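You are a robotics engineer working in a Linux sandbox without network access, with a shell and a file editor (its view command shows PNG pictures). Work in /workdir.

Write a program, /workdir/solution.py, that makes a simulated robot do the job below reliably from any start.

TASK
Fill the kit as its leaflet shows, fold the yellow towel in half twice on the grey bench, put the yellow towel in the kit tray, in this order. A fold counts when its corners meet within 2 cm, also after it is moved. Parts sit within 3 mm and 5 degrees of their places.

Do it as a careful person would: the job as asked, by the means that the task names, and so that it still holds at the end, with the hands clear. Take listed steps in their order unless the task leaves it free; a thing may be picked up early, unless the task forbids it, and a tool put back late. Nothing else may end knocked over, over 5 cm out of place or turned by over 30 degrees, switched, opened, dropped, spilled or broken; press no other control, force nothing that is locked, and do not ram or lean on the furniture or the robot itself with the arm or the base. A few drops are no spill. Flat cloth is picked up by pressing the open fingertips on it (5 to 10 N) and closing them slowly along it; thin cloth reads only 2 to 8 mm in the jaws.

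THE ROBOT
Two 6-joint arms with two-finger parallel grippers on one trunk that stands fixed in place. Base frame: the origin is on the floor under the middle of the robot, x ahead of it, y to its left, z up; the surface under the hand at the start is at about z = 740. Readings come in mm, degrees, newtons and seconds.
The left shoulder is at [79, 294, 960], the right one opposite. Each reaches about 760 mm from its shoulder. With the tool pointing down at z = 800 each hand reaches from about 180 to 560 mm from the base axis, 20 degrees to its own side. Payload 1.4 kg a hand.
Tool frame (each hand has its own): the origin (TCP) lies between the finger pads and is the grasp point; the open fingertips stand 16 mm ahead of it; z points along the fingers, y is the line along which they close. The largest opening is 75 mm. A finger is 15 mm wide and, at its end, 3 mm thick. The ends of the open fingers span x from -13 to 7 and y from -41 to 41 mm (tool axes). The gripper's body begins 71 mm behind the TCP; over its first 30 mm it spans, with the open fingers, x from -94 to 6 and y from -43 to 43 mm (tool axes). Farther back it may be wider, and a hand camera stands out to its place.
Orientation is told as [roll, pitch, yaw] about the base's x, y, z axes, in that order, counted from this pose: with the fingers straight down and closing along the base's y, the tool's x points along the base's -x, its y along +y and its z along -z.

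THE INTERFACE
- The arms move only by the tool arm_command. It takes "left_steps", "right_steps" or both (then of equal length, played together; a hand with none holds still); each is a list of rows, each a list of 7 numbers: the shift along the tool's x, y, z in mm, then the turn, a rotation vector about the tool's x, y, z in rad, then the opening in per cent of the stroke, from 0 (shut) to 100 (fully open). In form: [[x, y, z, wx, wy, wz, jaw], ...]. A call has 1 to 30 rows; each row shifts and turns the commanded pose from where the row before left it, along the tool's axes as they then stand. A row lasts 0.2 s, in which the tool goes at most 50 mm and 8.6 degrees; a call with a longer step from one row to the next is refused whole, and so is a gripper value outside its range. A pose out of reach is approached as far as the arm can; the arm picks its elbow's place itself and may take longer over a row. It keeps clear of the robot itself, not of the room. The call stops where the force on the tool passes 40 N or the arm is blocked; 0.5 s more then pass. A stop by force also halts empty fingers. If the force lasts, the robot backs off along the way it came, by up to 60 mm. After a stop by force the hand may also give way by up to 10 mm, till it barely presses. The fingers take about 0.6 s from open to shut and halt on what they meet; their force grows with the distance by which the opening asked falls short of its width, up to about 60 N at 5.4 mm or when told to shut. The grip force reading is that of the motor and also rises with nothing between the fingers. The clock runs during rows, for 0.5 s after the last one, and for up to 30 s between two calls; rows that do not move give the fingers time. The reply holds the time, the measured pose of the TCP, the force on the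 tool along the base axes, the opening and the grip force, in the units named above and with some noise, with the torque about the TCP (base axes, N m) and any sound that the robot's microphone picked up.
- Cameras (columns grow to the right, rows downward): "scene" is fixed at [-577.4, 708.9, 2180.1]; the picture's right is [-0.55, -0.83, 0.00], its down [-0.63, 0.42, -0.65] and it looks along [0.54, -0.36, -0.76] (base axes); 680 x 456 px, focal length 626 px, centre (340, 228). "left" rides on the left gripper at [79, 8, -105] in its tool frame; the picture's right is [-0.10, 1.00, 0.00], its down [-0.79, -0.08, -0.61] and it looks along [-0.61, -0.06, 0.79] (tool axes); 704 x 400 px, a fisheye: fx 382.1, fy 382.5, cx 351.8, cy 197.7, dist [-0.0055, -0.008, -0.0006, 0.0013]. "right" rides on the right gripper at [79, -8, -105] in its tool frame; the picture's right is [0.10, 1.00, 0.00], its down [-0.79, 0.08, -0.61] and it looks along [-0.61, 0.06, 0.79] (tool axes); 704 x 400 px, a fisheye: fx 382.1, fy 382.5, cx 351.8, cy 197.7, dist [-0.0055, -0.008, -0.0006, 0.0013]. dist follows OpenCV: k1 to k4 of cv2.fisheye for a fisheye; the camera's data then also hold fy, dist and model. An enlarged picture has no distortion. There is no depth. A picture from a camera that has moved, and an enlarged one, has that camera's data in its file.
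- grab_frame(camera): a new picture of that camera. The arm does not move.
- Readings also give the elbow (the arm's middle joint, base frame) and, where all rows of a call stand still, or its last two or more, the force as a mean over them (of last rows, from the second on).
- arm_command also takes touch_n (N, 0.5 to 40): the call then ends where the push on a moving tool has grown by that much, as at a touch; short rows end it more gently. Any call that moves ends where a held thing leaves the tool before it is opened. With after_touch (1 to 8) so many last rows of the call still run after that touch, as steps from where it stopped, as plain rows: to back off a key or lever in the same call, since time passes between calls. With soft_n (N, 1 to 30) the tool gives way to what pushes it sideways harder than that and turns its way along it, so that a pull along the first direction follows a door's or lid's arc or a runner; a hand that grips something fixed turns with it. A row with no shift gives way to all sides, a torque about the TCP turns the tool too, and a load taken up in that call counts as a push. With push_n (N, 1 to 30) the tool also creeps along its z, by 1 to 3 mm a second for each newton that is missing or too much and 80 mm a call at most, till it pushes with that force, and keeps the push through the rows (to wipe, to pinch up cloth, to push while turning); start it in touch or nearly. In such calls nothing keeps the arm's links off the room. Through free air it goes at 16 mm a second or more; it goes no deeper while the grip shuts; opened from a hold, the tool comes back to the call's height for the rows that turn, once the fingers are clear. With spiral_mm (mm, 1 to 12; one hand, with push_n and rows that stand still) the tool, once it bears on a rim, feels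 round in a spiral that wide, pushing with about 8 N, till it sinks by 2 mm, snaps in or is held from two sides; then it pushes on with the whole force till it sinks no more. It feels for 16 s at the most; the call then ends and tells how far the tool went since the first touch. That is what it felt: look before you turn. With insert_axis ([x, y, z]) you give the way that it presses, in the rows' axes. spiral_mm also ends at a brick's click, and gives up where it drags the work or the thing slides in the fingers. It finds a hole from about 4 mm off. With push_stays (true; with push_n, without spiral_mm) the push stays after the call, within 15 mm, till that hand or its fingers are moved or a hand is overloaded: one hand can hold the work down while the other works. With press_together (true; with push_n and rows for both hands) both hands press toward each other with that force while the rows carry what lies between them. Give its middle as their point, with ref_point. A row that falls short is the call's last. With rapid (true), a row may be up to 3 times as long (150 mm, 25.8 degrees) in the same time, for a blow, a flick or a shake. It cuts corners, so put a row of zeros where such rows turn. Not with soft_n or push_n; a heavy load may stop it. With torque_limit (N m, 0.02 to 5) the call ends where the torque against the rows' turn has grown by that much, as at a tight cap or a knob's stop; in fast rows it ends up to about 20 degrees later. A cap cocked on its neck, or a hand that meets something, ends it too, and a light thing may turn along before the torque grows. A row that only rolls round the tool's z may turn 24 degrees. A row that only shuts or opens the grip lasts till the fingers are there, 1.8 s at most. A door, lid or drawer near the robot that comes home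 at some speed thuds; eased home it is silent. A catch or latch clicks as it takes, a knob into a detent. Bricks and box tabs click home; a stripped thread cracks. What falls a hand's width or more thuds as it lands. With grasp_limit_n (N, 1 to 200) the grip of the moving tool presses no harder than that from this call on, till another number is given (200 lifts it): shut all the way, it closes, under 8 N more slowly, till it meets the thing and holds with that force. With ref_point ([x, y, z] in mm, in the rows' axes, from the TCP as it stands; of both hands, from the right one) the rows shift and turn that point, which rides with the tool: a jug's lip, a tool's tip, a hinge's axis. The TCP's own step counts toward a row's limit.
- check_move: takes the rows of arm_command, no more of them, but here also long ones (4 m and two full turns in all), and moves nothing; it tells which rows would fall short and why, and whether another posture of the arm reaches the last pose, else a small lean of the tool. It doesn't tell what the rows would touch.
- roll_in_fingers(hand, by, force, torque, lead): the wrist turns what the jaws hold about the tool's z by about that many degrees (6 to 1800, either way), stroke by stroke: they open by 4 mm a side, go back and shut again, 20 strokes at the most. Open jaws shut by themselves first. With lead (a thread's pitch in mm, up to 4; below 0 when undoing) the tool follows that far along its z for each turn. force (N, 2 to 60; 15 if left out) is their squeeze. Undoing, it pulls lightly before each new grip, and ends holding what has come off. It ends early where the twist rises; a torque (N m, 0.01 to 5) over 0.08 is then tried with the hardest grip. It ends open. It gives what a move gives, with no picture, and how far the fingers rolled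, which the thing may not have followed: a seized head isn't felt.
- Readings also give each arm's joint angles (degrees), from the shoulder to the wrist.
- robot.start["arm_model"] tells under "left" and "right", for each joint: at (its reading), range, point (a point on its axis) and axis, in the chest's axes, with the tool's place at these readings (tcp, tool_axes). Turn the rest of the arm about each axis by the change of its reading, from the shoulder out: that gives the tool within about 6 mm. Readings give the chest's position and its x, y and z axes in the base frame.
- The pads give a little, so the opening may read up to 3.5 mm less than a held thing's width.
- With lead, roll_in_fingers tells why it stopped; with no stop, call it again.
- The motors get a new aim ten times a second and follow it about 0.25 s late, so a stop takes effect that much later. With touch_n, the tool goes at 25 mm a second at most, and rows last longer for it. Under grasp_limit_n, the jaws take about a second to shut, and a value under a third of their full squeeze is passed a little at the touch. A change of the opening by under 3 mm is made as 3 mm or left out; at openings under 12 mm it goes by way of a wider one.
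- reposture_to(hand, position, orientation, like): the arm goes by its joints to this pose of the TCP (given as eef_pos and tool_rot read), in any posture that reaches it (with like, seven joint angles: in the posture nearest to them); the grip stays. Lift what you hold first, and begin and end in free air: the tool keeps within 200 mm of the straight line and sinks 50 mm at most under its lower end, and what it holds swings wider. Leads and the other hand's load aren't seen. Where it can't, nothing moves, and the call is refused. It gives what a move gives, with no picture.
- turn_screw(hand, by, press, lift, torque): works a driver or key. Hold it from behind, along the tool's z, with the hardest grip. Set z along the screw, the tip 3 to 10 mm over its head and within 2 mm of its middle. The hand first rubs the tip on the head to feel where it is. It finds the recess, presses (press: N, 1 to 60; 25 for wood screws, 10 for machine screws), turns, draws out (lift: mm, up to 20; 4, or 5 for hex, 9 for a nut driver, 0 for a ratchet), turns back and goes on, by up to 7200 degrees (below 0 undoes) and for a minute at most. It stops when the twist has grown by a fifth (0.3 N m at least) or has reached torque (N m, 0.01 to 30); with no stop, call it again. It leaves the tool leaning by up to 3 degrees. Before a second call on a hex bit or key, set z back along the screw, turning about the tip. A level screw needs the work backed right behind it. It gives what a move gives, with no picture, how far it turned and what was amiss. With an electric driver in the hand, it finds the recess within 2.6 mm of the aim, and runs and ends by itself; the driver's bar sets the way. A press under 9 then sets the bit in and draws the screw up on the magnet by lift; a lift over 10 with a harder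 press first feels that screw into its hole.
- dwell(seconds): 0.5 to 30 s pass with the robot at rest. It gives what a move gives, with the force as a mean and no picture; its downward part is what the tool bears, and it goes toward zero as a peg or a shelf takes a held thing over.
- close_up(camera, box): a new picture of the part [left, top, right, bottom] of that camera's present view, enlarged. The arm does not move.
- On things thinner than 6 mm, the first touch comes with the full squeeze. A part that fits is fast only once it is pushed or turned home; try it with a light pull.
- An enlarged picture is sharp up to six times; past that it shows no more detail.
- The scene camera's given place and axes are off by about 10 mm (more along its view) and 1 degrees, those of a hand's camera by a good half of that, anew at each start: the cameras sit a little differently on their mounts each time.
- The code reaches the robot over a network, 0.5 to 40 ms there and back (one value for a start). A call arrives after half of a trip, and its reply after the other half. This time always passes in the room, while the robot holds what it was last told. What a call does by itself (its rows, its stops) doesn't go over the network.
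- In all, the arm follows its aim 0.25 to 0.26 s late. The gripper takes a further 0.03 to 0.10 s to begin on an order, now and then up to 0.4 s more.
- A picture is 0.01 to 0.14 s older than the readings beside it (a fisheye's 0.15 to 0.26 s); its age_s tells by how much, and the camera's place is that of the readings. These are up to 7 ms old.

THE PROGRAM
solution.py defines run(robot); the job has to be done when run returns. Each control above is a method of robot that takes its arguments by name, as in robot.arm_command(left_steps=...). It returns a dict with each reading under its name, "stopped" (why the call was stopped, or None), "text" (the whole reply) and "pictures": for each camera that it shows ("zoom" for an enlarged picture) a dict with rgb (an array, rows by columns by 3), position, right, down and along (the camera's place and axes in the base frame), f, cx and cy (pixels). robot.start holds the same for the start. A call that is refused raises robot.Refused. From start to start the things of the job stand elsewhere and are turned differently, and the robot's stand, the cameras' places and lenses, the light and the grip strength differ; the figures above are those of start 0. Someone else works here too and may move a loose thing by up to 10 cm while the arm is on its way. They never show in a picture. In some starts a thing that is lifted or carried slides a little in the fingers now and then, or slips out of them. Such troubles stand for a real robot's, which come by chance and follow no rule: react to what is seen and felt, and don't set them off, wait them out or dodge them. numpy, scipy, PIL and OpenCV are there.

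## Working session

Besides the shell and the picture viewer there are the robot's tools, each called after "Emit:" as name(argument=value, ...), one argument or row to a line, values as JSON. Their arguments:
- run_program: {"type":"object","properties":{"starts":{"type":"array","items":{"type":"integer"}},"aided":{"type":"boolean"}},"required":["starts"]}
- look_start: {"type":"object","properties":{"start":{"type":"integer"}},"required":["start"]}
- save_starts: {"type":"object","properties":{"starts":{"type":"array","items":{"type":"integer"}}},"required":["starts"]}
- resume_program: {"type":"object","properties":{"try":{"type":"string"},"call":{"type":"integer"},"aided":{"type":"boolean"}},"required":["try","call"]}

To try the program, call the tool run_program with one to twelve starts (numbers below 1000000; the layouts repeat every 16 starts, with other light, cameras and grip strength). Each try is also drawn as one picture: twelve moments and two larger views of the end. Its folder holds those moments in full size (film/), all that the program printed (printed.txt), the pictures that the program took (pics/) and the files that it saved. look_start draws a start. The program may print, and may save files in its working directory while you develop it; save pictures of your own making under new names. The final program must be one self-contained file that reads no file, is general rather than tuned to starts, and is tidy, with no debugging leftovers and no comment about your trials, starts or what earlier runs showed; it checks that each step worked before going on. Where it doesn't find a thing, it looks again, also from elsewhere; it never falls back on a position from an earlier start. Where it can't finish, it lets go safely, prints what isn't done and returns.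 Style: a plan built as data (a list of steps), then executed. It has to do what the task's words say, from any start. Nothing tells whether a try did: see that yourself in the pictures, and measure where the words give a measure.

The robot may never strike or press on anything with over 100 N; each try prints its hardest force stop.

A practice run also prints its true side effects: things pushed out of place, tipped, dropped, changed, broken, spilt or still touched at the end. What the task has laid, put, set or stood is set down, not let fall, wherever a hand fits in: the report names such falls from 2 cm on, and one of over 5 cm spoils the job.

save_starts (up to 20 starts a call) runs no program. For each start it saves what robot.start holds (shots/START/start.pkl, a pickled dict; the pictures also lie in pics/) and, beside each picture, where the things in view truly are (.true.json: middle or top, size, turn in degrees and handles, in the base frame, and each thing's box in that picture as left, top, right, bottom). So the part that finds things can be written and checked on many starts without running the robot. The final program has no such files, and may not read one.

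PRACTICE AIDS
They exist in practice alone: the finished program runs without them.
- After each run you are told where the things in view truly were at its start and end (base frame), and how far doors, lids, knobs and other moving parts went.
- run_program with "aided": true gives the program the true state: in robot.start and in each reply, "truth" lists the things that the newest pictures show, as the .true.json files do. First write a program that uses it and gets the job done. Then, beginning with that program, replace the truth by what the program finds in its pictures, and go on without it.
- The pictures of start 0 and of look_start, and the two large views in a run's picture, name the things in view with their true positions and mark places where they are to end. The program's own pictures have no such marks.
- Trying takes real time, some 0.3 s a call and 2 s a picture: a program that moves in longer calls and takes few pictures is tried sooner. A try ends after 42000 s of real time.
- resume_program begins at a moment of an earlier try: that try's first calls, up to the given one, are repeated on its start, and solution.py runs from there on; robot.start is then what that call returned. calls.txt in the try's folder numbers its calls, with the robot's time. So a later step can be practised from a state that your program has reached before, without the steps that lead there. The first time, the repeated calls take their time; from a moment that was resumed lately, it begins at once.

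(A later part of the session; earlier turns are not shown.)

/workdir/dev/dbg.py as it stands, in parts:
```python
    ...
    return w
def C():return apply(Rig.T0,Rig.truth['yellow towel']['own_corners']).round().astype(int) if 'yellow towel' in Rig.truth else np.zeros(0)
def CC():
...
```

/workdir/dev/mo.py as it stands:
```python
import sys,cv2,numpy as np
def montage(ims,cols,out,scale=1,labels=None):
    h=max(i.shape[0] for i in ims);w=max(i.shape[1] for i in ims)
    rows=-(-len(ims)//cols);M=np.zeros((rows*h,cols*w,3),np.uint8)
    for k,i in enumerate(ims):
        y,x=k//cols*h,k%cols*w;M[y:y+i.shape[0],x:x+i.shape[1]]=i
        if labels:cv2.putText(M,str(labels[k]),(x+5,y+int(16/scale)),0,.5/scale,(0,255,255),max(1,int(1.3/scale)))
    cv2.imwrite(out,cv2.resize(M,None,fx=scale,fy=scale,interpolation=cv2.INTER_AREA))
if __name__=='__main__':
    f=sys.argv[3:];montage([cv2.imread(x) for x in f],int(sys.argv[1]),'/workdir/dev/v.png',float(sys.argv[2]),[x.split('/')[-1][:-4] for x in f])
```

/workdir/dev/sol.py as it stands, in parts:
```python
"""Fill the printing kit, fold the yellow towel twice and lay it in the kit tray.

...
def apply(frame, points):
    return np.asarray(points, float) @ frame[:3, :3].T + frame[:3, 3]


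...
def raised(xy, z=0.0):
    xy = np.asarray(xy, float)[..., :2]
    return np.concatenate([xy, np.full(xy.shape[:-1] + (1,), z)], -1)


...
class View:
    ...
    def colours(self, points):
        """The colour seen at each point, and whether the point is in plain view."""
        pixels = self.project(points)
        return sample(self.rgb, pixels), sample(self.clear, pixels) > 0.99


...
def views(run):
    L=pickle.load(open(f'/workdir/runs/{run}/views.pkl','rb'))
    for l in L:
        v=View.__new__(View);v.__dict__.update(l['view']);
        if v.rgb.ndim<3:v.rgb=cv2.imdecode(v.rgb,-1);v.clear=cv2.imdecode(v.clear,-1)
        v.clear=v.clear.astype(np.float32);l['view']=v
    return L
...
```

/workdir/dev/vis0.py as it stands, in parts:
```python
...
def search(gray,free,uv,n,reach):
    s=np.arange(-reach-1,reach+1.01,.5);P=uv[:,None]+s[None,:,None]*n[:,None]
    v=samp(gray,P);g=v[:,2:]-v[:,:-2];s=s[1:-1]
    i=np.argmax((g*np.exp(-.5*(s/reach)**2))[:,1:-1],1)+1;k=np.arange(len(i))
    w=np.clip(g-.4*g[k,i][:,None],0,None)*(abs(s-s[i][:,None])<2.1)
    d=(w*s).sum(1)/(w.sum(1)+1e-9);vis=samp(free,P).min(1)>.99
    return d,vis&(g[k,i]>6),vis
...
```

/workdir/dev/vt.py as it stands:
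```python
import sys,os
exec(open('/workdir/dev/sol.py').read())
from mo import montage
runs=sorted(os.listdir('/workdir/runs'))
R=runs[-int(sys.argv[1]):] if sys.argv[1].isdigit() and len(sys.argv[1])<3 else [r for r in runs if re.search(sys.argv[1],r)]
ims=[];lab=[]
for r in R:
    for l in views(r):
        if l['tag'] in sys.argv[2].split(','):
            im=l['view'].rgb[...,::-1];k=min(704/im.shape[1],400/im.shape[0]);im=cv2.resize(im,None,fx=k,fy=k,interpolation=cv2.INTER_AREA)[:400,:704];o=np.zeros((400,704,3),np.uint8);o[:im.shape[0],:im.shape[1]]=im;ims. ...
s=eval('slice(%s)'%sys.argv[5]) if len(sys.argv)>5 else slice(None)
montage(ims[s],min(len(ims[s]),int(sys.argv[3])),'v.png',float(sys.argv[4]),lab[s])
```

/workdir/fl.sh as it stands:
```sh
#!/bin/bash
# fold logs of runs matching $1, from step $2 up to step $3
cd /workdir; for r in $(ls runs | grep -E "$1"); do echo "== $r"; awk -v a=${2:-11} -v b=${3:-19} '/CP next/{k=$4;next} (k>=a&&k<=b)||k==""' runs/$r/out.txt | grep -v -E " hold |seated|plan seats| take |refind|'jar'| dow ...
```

View /workdir/dev/v.png

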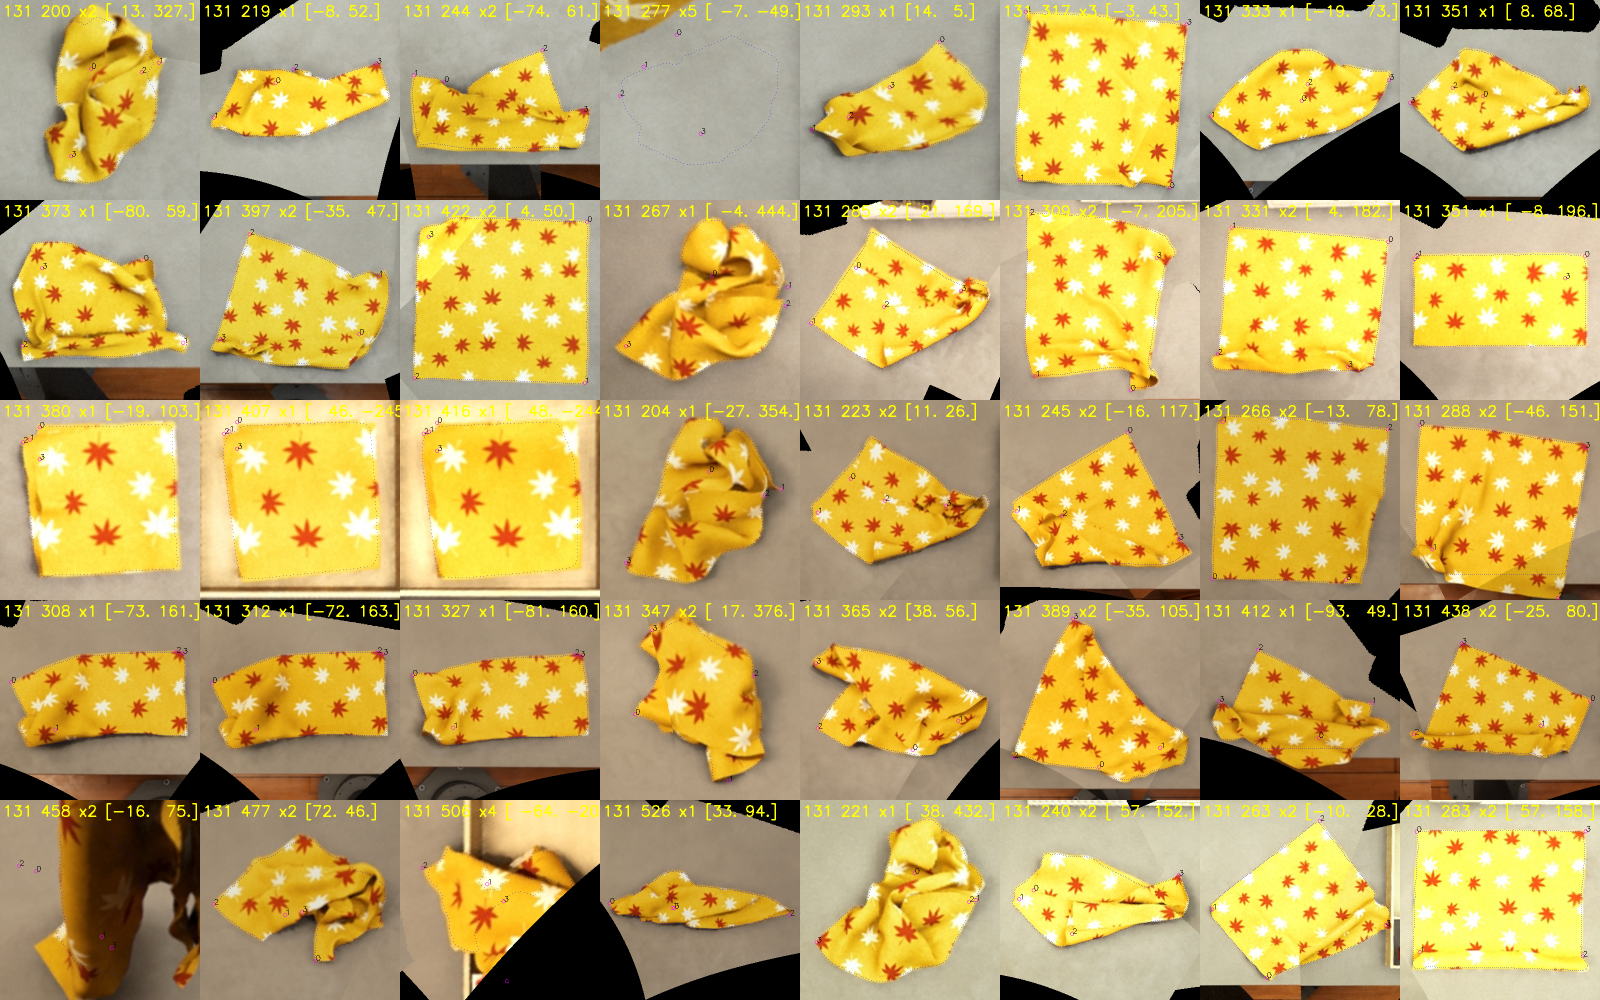

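```bash
cd /workdir/dev && cat > q3.py <<'EOF'
from sol import *
from mo import montage
import os,sys
ims=[];lab=[]
for r in [x for x in sorted(os.listdir('../runs')) if re.search(sys.argv[1],x)]:
  L=open(f'../runs/{r}/out.txt').read().split('\n');G=[];n=0
  for v in views(r):
    if v['tag']!='towel':continue
    G.append(v)
    if 'shape' not in v:continue
    n+=1
    if n==2:
      P=v['shape'];c=P[np.argmin(P[:,1])]+[0,70];h=90;k=2*h/400
      cells=raised(c+h-k*np.stack(np.mgrid[:400,:400],-1));im=np.zeros((400,400,3),np.uint8)
      for g in G[::-1]:
        col,seen=g['view'].colours(cells);im[seen]=col[seen][:,::-1]
      px=lambda p:tuple(((c+h-p[:2])/k)[::-1].round().astype(int).tolist())
      for i,p in enumerate(apply(v['T0'],v['truth']['yellow towel']['own_corners'])):cv2.circle(im,px(p),4,(255,0,255),1)
      t=[[l for l in L if f' {k} ' in l][0].split()[2] for k in('shut','hung')]
      cv2.putText(im,r[9:]+' '+' '.join(t),(5,390),0,.7,(255,0,0),2);ims.append(im);lab.append('');break
    G=[]
montage(ims,4,'v.png',.8,lab)
EOF
python3 q3.py ^131
```

```text
(no output)
```

View /workdir/dev/v.png

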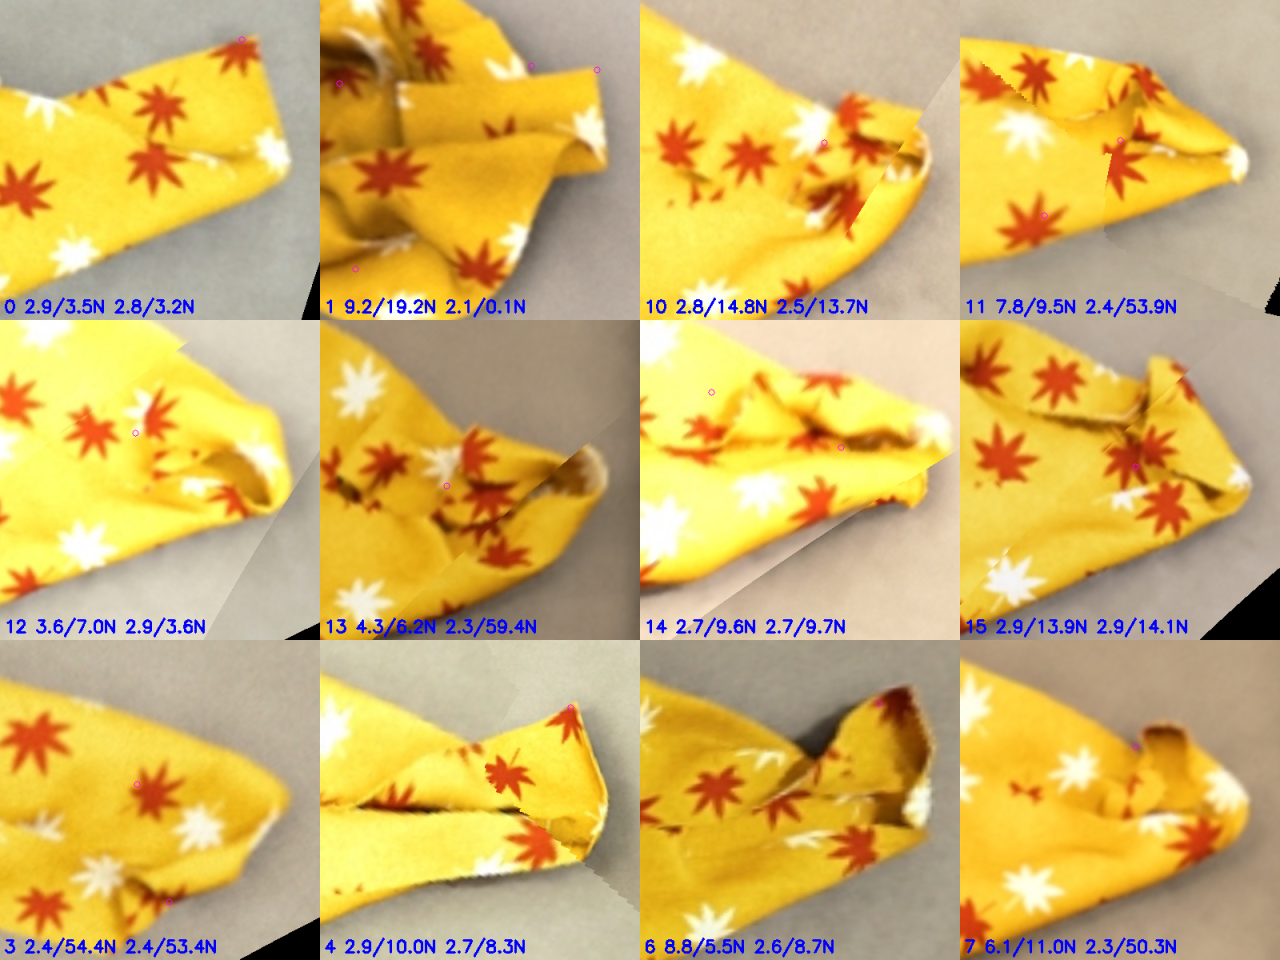

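```bash
cd /workdir && ./fl.sh '131_start(11|14|4|10)$' 13 14 'pair|refused|cal ' 150 | cut -d' ' -f1- | sed 's/[0-9.]*\/0\.[01]N z20[0-9] //'; cd dev; python3 vt.py '131_start(11|14|4|10)$' snap,slant 4 0.5 0,20
```

```text
== 131_start10
360: shut 8.5/0.1N z-1 [[56,42,1],[56,348,1],[51,353,1],[21,82,1]]
360: [-75 0 -1] [[64,-155,1],[65,151,1],[60,156,1],[29,-114,1]]
368: shut 5.1/11.6N z-2 [[57,53,1],[34,319,4],[48,339,1],[21,90,1]]
368: [-1 -0 -2] [[65,-144,1],[43,123,4],[57,142,1],[29,-106,1]]
371: hung 5.1/11.5N z157 [36,339,12] [[14,-41,4],[1,2,9],[-25,7,21]] SPREAD 64
372: laid 5.1/12.5N z12 [63,171,1] [[-17,18,0],[-15,10,3],[-37,0,7]] SPREAD 38
380: shape 0.25 [-18 101] 93 [163 164] 7 [3,10,8,3] [63,171,1] [[-17,18,0],[-14,11,3],[-36,0,7]] SPREAD 37
== 131_start11
450: shut 7.2/0.4N z0 [[-13,-60,1],[-18,250,1],[-20,246,1],[-21,-59,1]]
450: [-74 -1 0] [[54,-156,1],[49,154,1],[47,150,1],[46,-155,1]]
458: shut 6.9/6.5N z1 [[-12,-49,1],[-21,239,1],[-26,236,1],[-18,-49,1]]
458: [-0 0 1] [[55,-145,1],[46,143,1],[41,140,1],[49,-145,1]]
461: hung 5.7/11.6N z159 [-43,172,11] [[25,34,2],[24,38,3],[19,41,7]] SPREAD 46
462: laid 5.7/12.6N z10 [[-66,70,1],[17,76,6],[-5,80,4],[-8,82,5]]
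470: shape 0.23 [-71 4] 86 [162 156] 19 [26,2,10,3] [[-66,70,1],[18,77,4],[-5,80,4],[-8,83,4]]
473: FAIL check the second fold the towel's corners do not meet
== 131_start14
311: shut 12.1/7.2N z-1 [[47,-74,7],[47,-72,1],[46,252,1],[42,247,12]]
311: [-70 -1 -1] [[63,-161,7],[63,-159,1],[59,165,1],[55,160,12]]
319: shut 6.6/18.5N z-1 [[46,-64,7],[46,-62,1],[22,246,1],[17,240,11]]
319: [1 0 -1] [[62,-151,7],[62,-149,1],[35,158,1],[30,152,11]]
322: hung 5.1/7.8N z165 [[28,195,1],[36,224,3],[0,247,1],[-8,275,21]]
323: laid 5.1/7.5N z8 [49,97,1] [[-42,13,0],[-12,4,10],[-55,5,13]] SPREAD 57
331: shape 0.26 [-20 8] 108 [165 173] 15 [12,11,14,12] [49,97,1] [[-42,14,0],[-12,4,10],[-55,6,12]] SPREAD 57
334: FAIL check the second fold the towel's corners do not meet
439: shut 12.5/7.3N z-0 [[42,264,4],[37,256,2],[24,-68,1],[45,-51,16]]
439: [-67 0 -0] [[55,165,4],[50,157,2],[37,-167,1],[58,-150,16]]
447: shut 5.1/11.3N z-1 [[44,256,4],[39,248,2],[31,-59,1],[50,-43,16]]
447: [0 1 -1] [[57,157,4],[52,149,2],[44,-158,1],[63,-142,16]]
450: hung 5.1/11.5N z168 [41,218,12] [[1,14,3],[14,-1,5],[4,-33,6]] SPREAD 47
451: laid 5.1/11.5N z8 [41,95,1] [[16,-2,12],[-5,1,12],[21,-23,13]] SPREAD 35
459: shape 0.26 [-13 9] 92 [174 162] 8 [2,12,7,5] [41,95,1] [[-5,2,11],[16,-2,12],[22,-22,13]] SPREAD 36
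484: shape 0.27 [-18 -1] 90 [174 163] 10 [1,14,9,6] [38,88,2] [[15,-3,4],[-4,3,6],[26,-13,8]] SPREAD 34
== 131_start4
313: shut 7.1/2.4N z2 [[98,318,8],[85,325,11],[98,-4,1],[95,-10,2]]
313: [-71 1 2] [[60,161,8],[47,168,11],[64,-161,1],[61,-167,2]]
321: shut 13.0/6.7N z1 [[99,301,7],[87,308,11],[103,-3,1],[101,-8,2]]
321: [-2 -19 1] [[61,144,7],[49,151,11],[69,-160,1],[67,-165,2]]
323: FAIL fold the towel again the hands did not get where they were sent
```

View /workdir/dev/v.png

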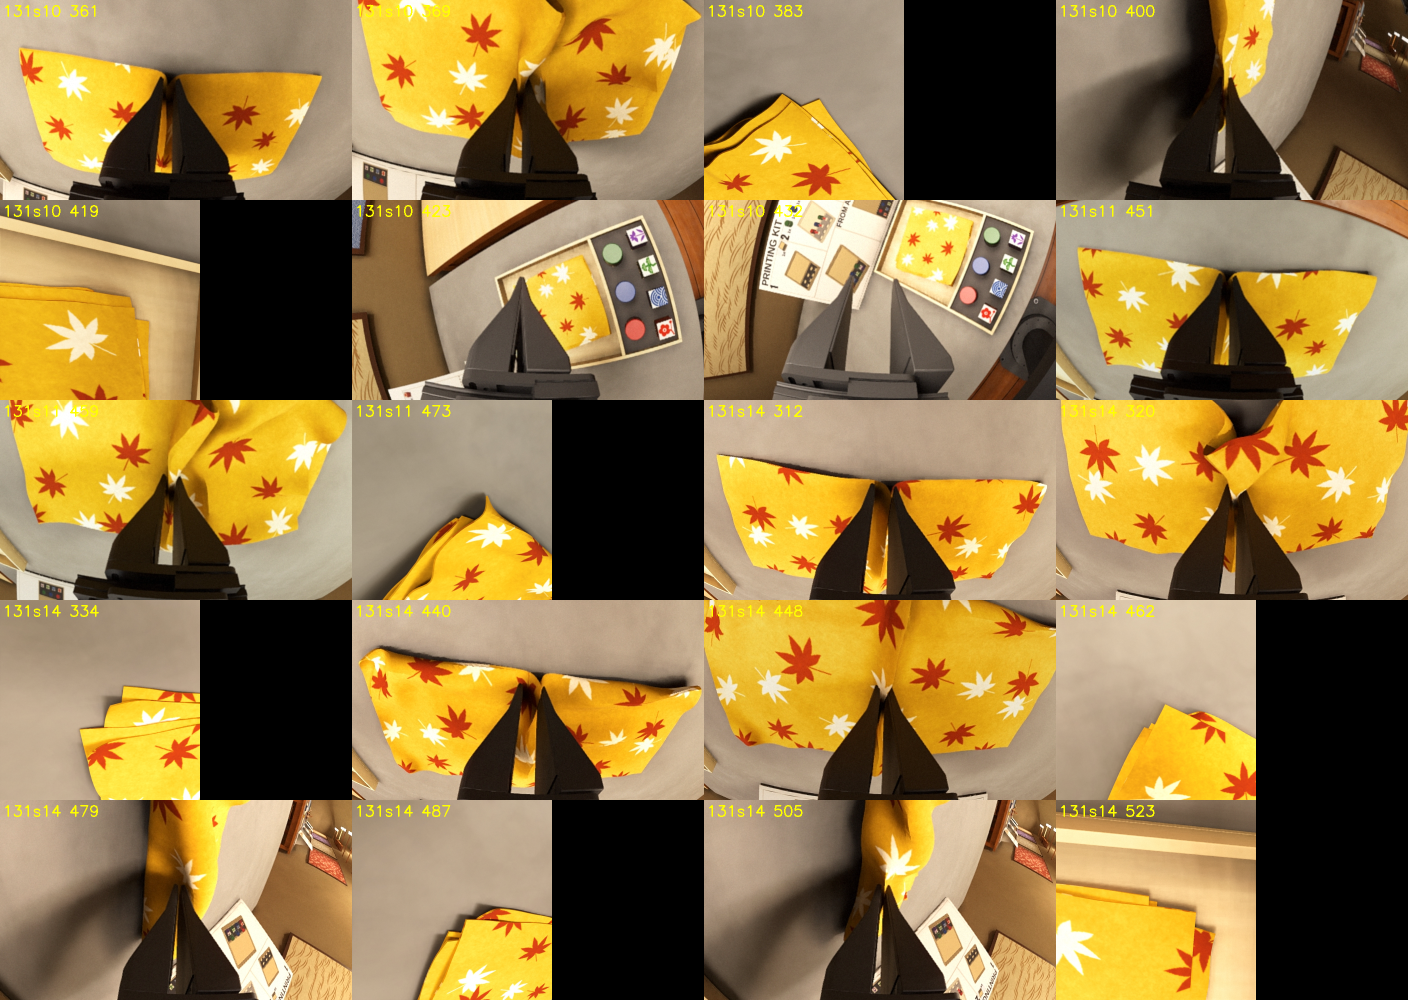

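```bash
cd /workdir && grep -H -E "REACH|STOP.*(force|block)" runs/131*/out.txt | sed 's/runs.131_//; s/.out.txt//; s/\.\([] ,]\)/\1/g' | cut -c1-230; grep -h -B1 "did not catch" runs/131*/out.txt | grep -E "shut|alone" | cut -c1-60; for r in runs/131*; do grep -h "leaflet" $r/out.txt | grep -v CP | head -1 | cut -c1-80; done; grep -h "hung" runs/131*/out.txt | awk '{print $3,$4,$5,$6}' | grep -E "/0\.[0-9]N z(3|4|1)" | wc -l;  grep -h "hung" runs/131*/out.txt | wc -l
```

```text
start1:479: REACH ['left hand o: row 7 row 7: the arm would meet the other arm; short by 9.0 mm and 0.0 degrees'] [[13, -34, 47, 72, 1, 15], [-62, -19, 16, 91, -1, -45]] [[-2.1]]
start1:482: REACH ["right hand n: row 5 row 5: the arm would meet the robot's body; short by 5.0 mm and 1.0 degrees"]
start1:487: STOP stopped in row 22 right hand: the force on the tool passed its limit at 40 N the readings are from after the stop; the commanded pose is now the measured one
start15:654: REACH ["left hand o: row 1 row 1: the arm can't take that pose from this posture; short by 0.0 mm and 3.0 degrees"]
start3:319: REACH ['right hand n: row 21 row 21: the arm would meet the other arm; short by 8.0 mm and 1.0 degrees'] [[38, -68, 120, 26, 6, -53], [-57, -60, 118, 9, -29, 15]] [[32.1]]
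start3:322: REACH ['left hand o: row 3 row 3: the arm would meet the other arm; short by 7.0 mm and 0.0 degrees'] [[36, -103, 141, 21, 19, -59], [-48, -85, 121, 31, -20, 23]] [[120.1]]
start3:324: REACH ['right hand n: row 1 row 1: the arm would meet the other arm; short by 32.0 mm and 0.0 degrees'] [[48, -78, 137, 5, 23, -47], [65, -74, 76, 87, -0, 2]] [[392.8]]
start4:315: REACH ["right hand n: row 1 row 1: the arm can't take that pose from this posture; short by 0.0 mm and 3.0 degrees"]
start6:301: REACH ['right hand n: row 6 row 6: joint 6 at its end 1 is at the shoulder; short by 3.0 mm and 6.0 degrees']
start6:302: STOP stopped in row 24 right hand: the force on the tool changed by as much as was asked; the commanded pose now lies on the row's line, as far along as the tool got
431: shut 2.5/3.8N z1 2.8/0.8N z1 [[133,-119,6],[-131,-115,6
383: shut 2.8/0.3N z1 2.8/1.2N z2 [[127,237,1],[-71,218,24],
404: shut 2.1/0.0N z1 2.3/0.1N z208 [[-186,637,-165],[-183,5
323: shut 3.0/3.5N z2 2.4/0.0N z0 [[25,218,1],[-102,216,3],[
319: shut 2.3/59.2N z1 2.0/0.5N z2 [[-23,319,12],[-128,248,1
478: alone 30.0/0.0N z207 2.0/0.1N z35 [38,89,1] [[15,-3,5],
512: shut 1.8/0.0N z3 17.6/0.1N z204 [[18,91,1],[-27,126,8],
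255: shut 1.9/0.4N z-0 12.4/6.5N z0 [[-72,26,11],[-45,76,1],
384: shut 2.8/3.2N z5 2.7/0.1N z15 [[-124,-121,26],[-168,26,
433: shut 2.2/0.8N z4 2.9/4.1N z1 [[23,83,3],[51,379,1],[-11
345: shut 2.3/0.2N z7 10.3/5.7N z2 [[-120,213,1],[-140,-11,4
15
127
```

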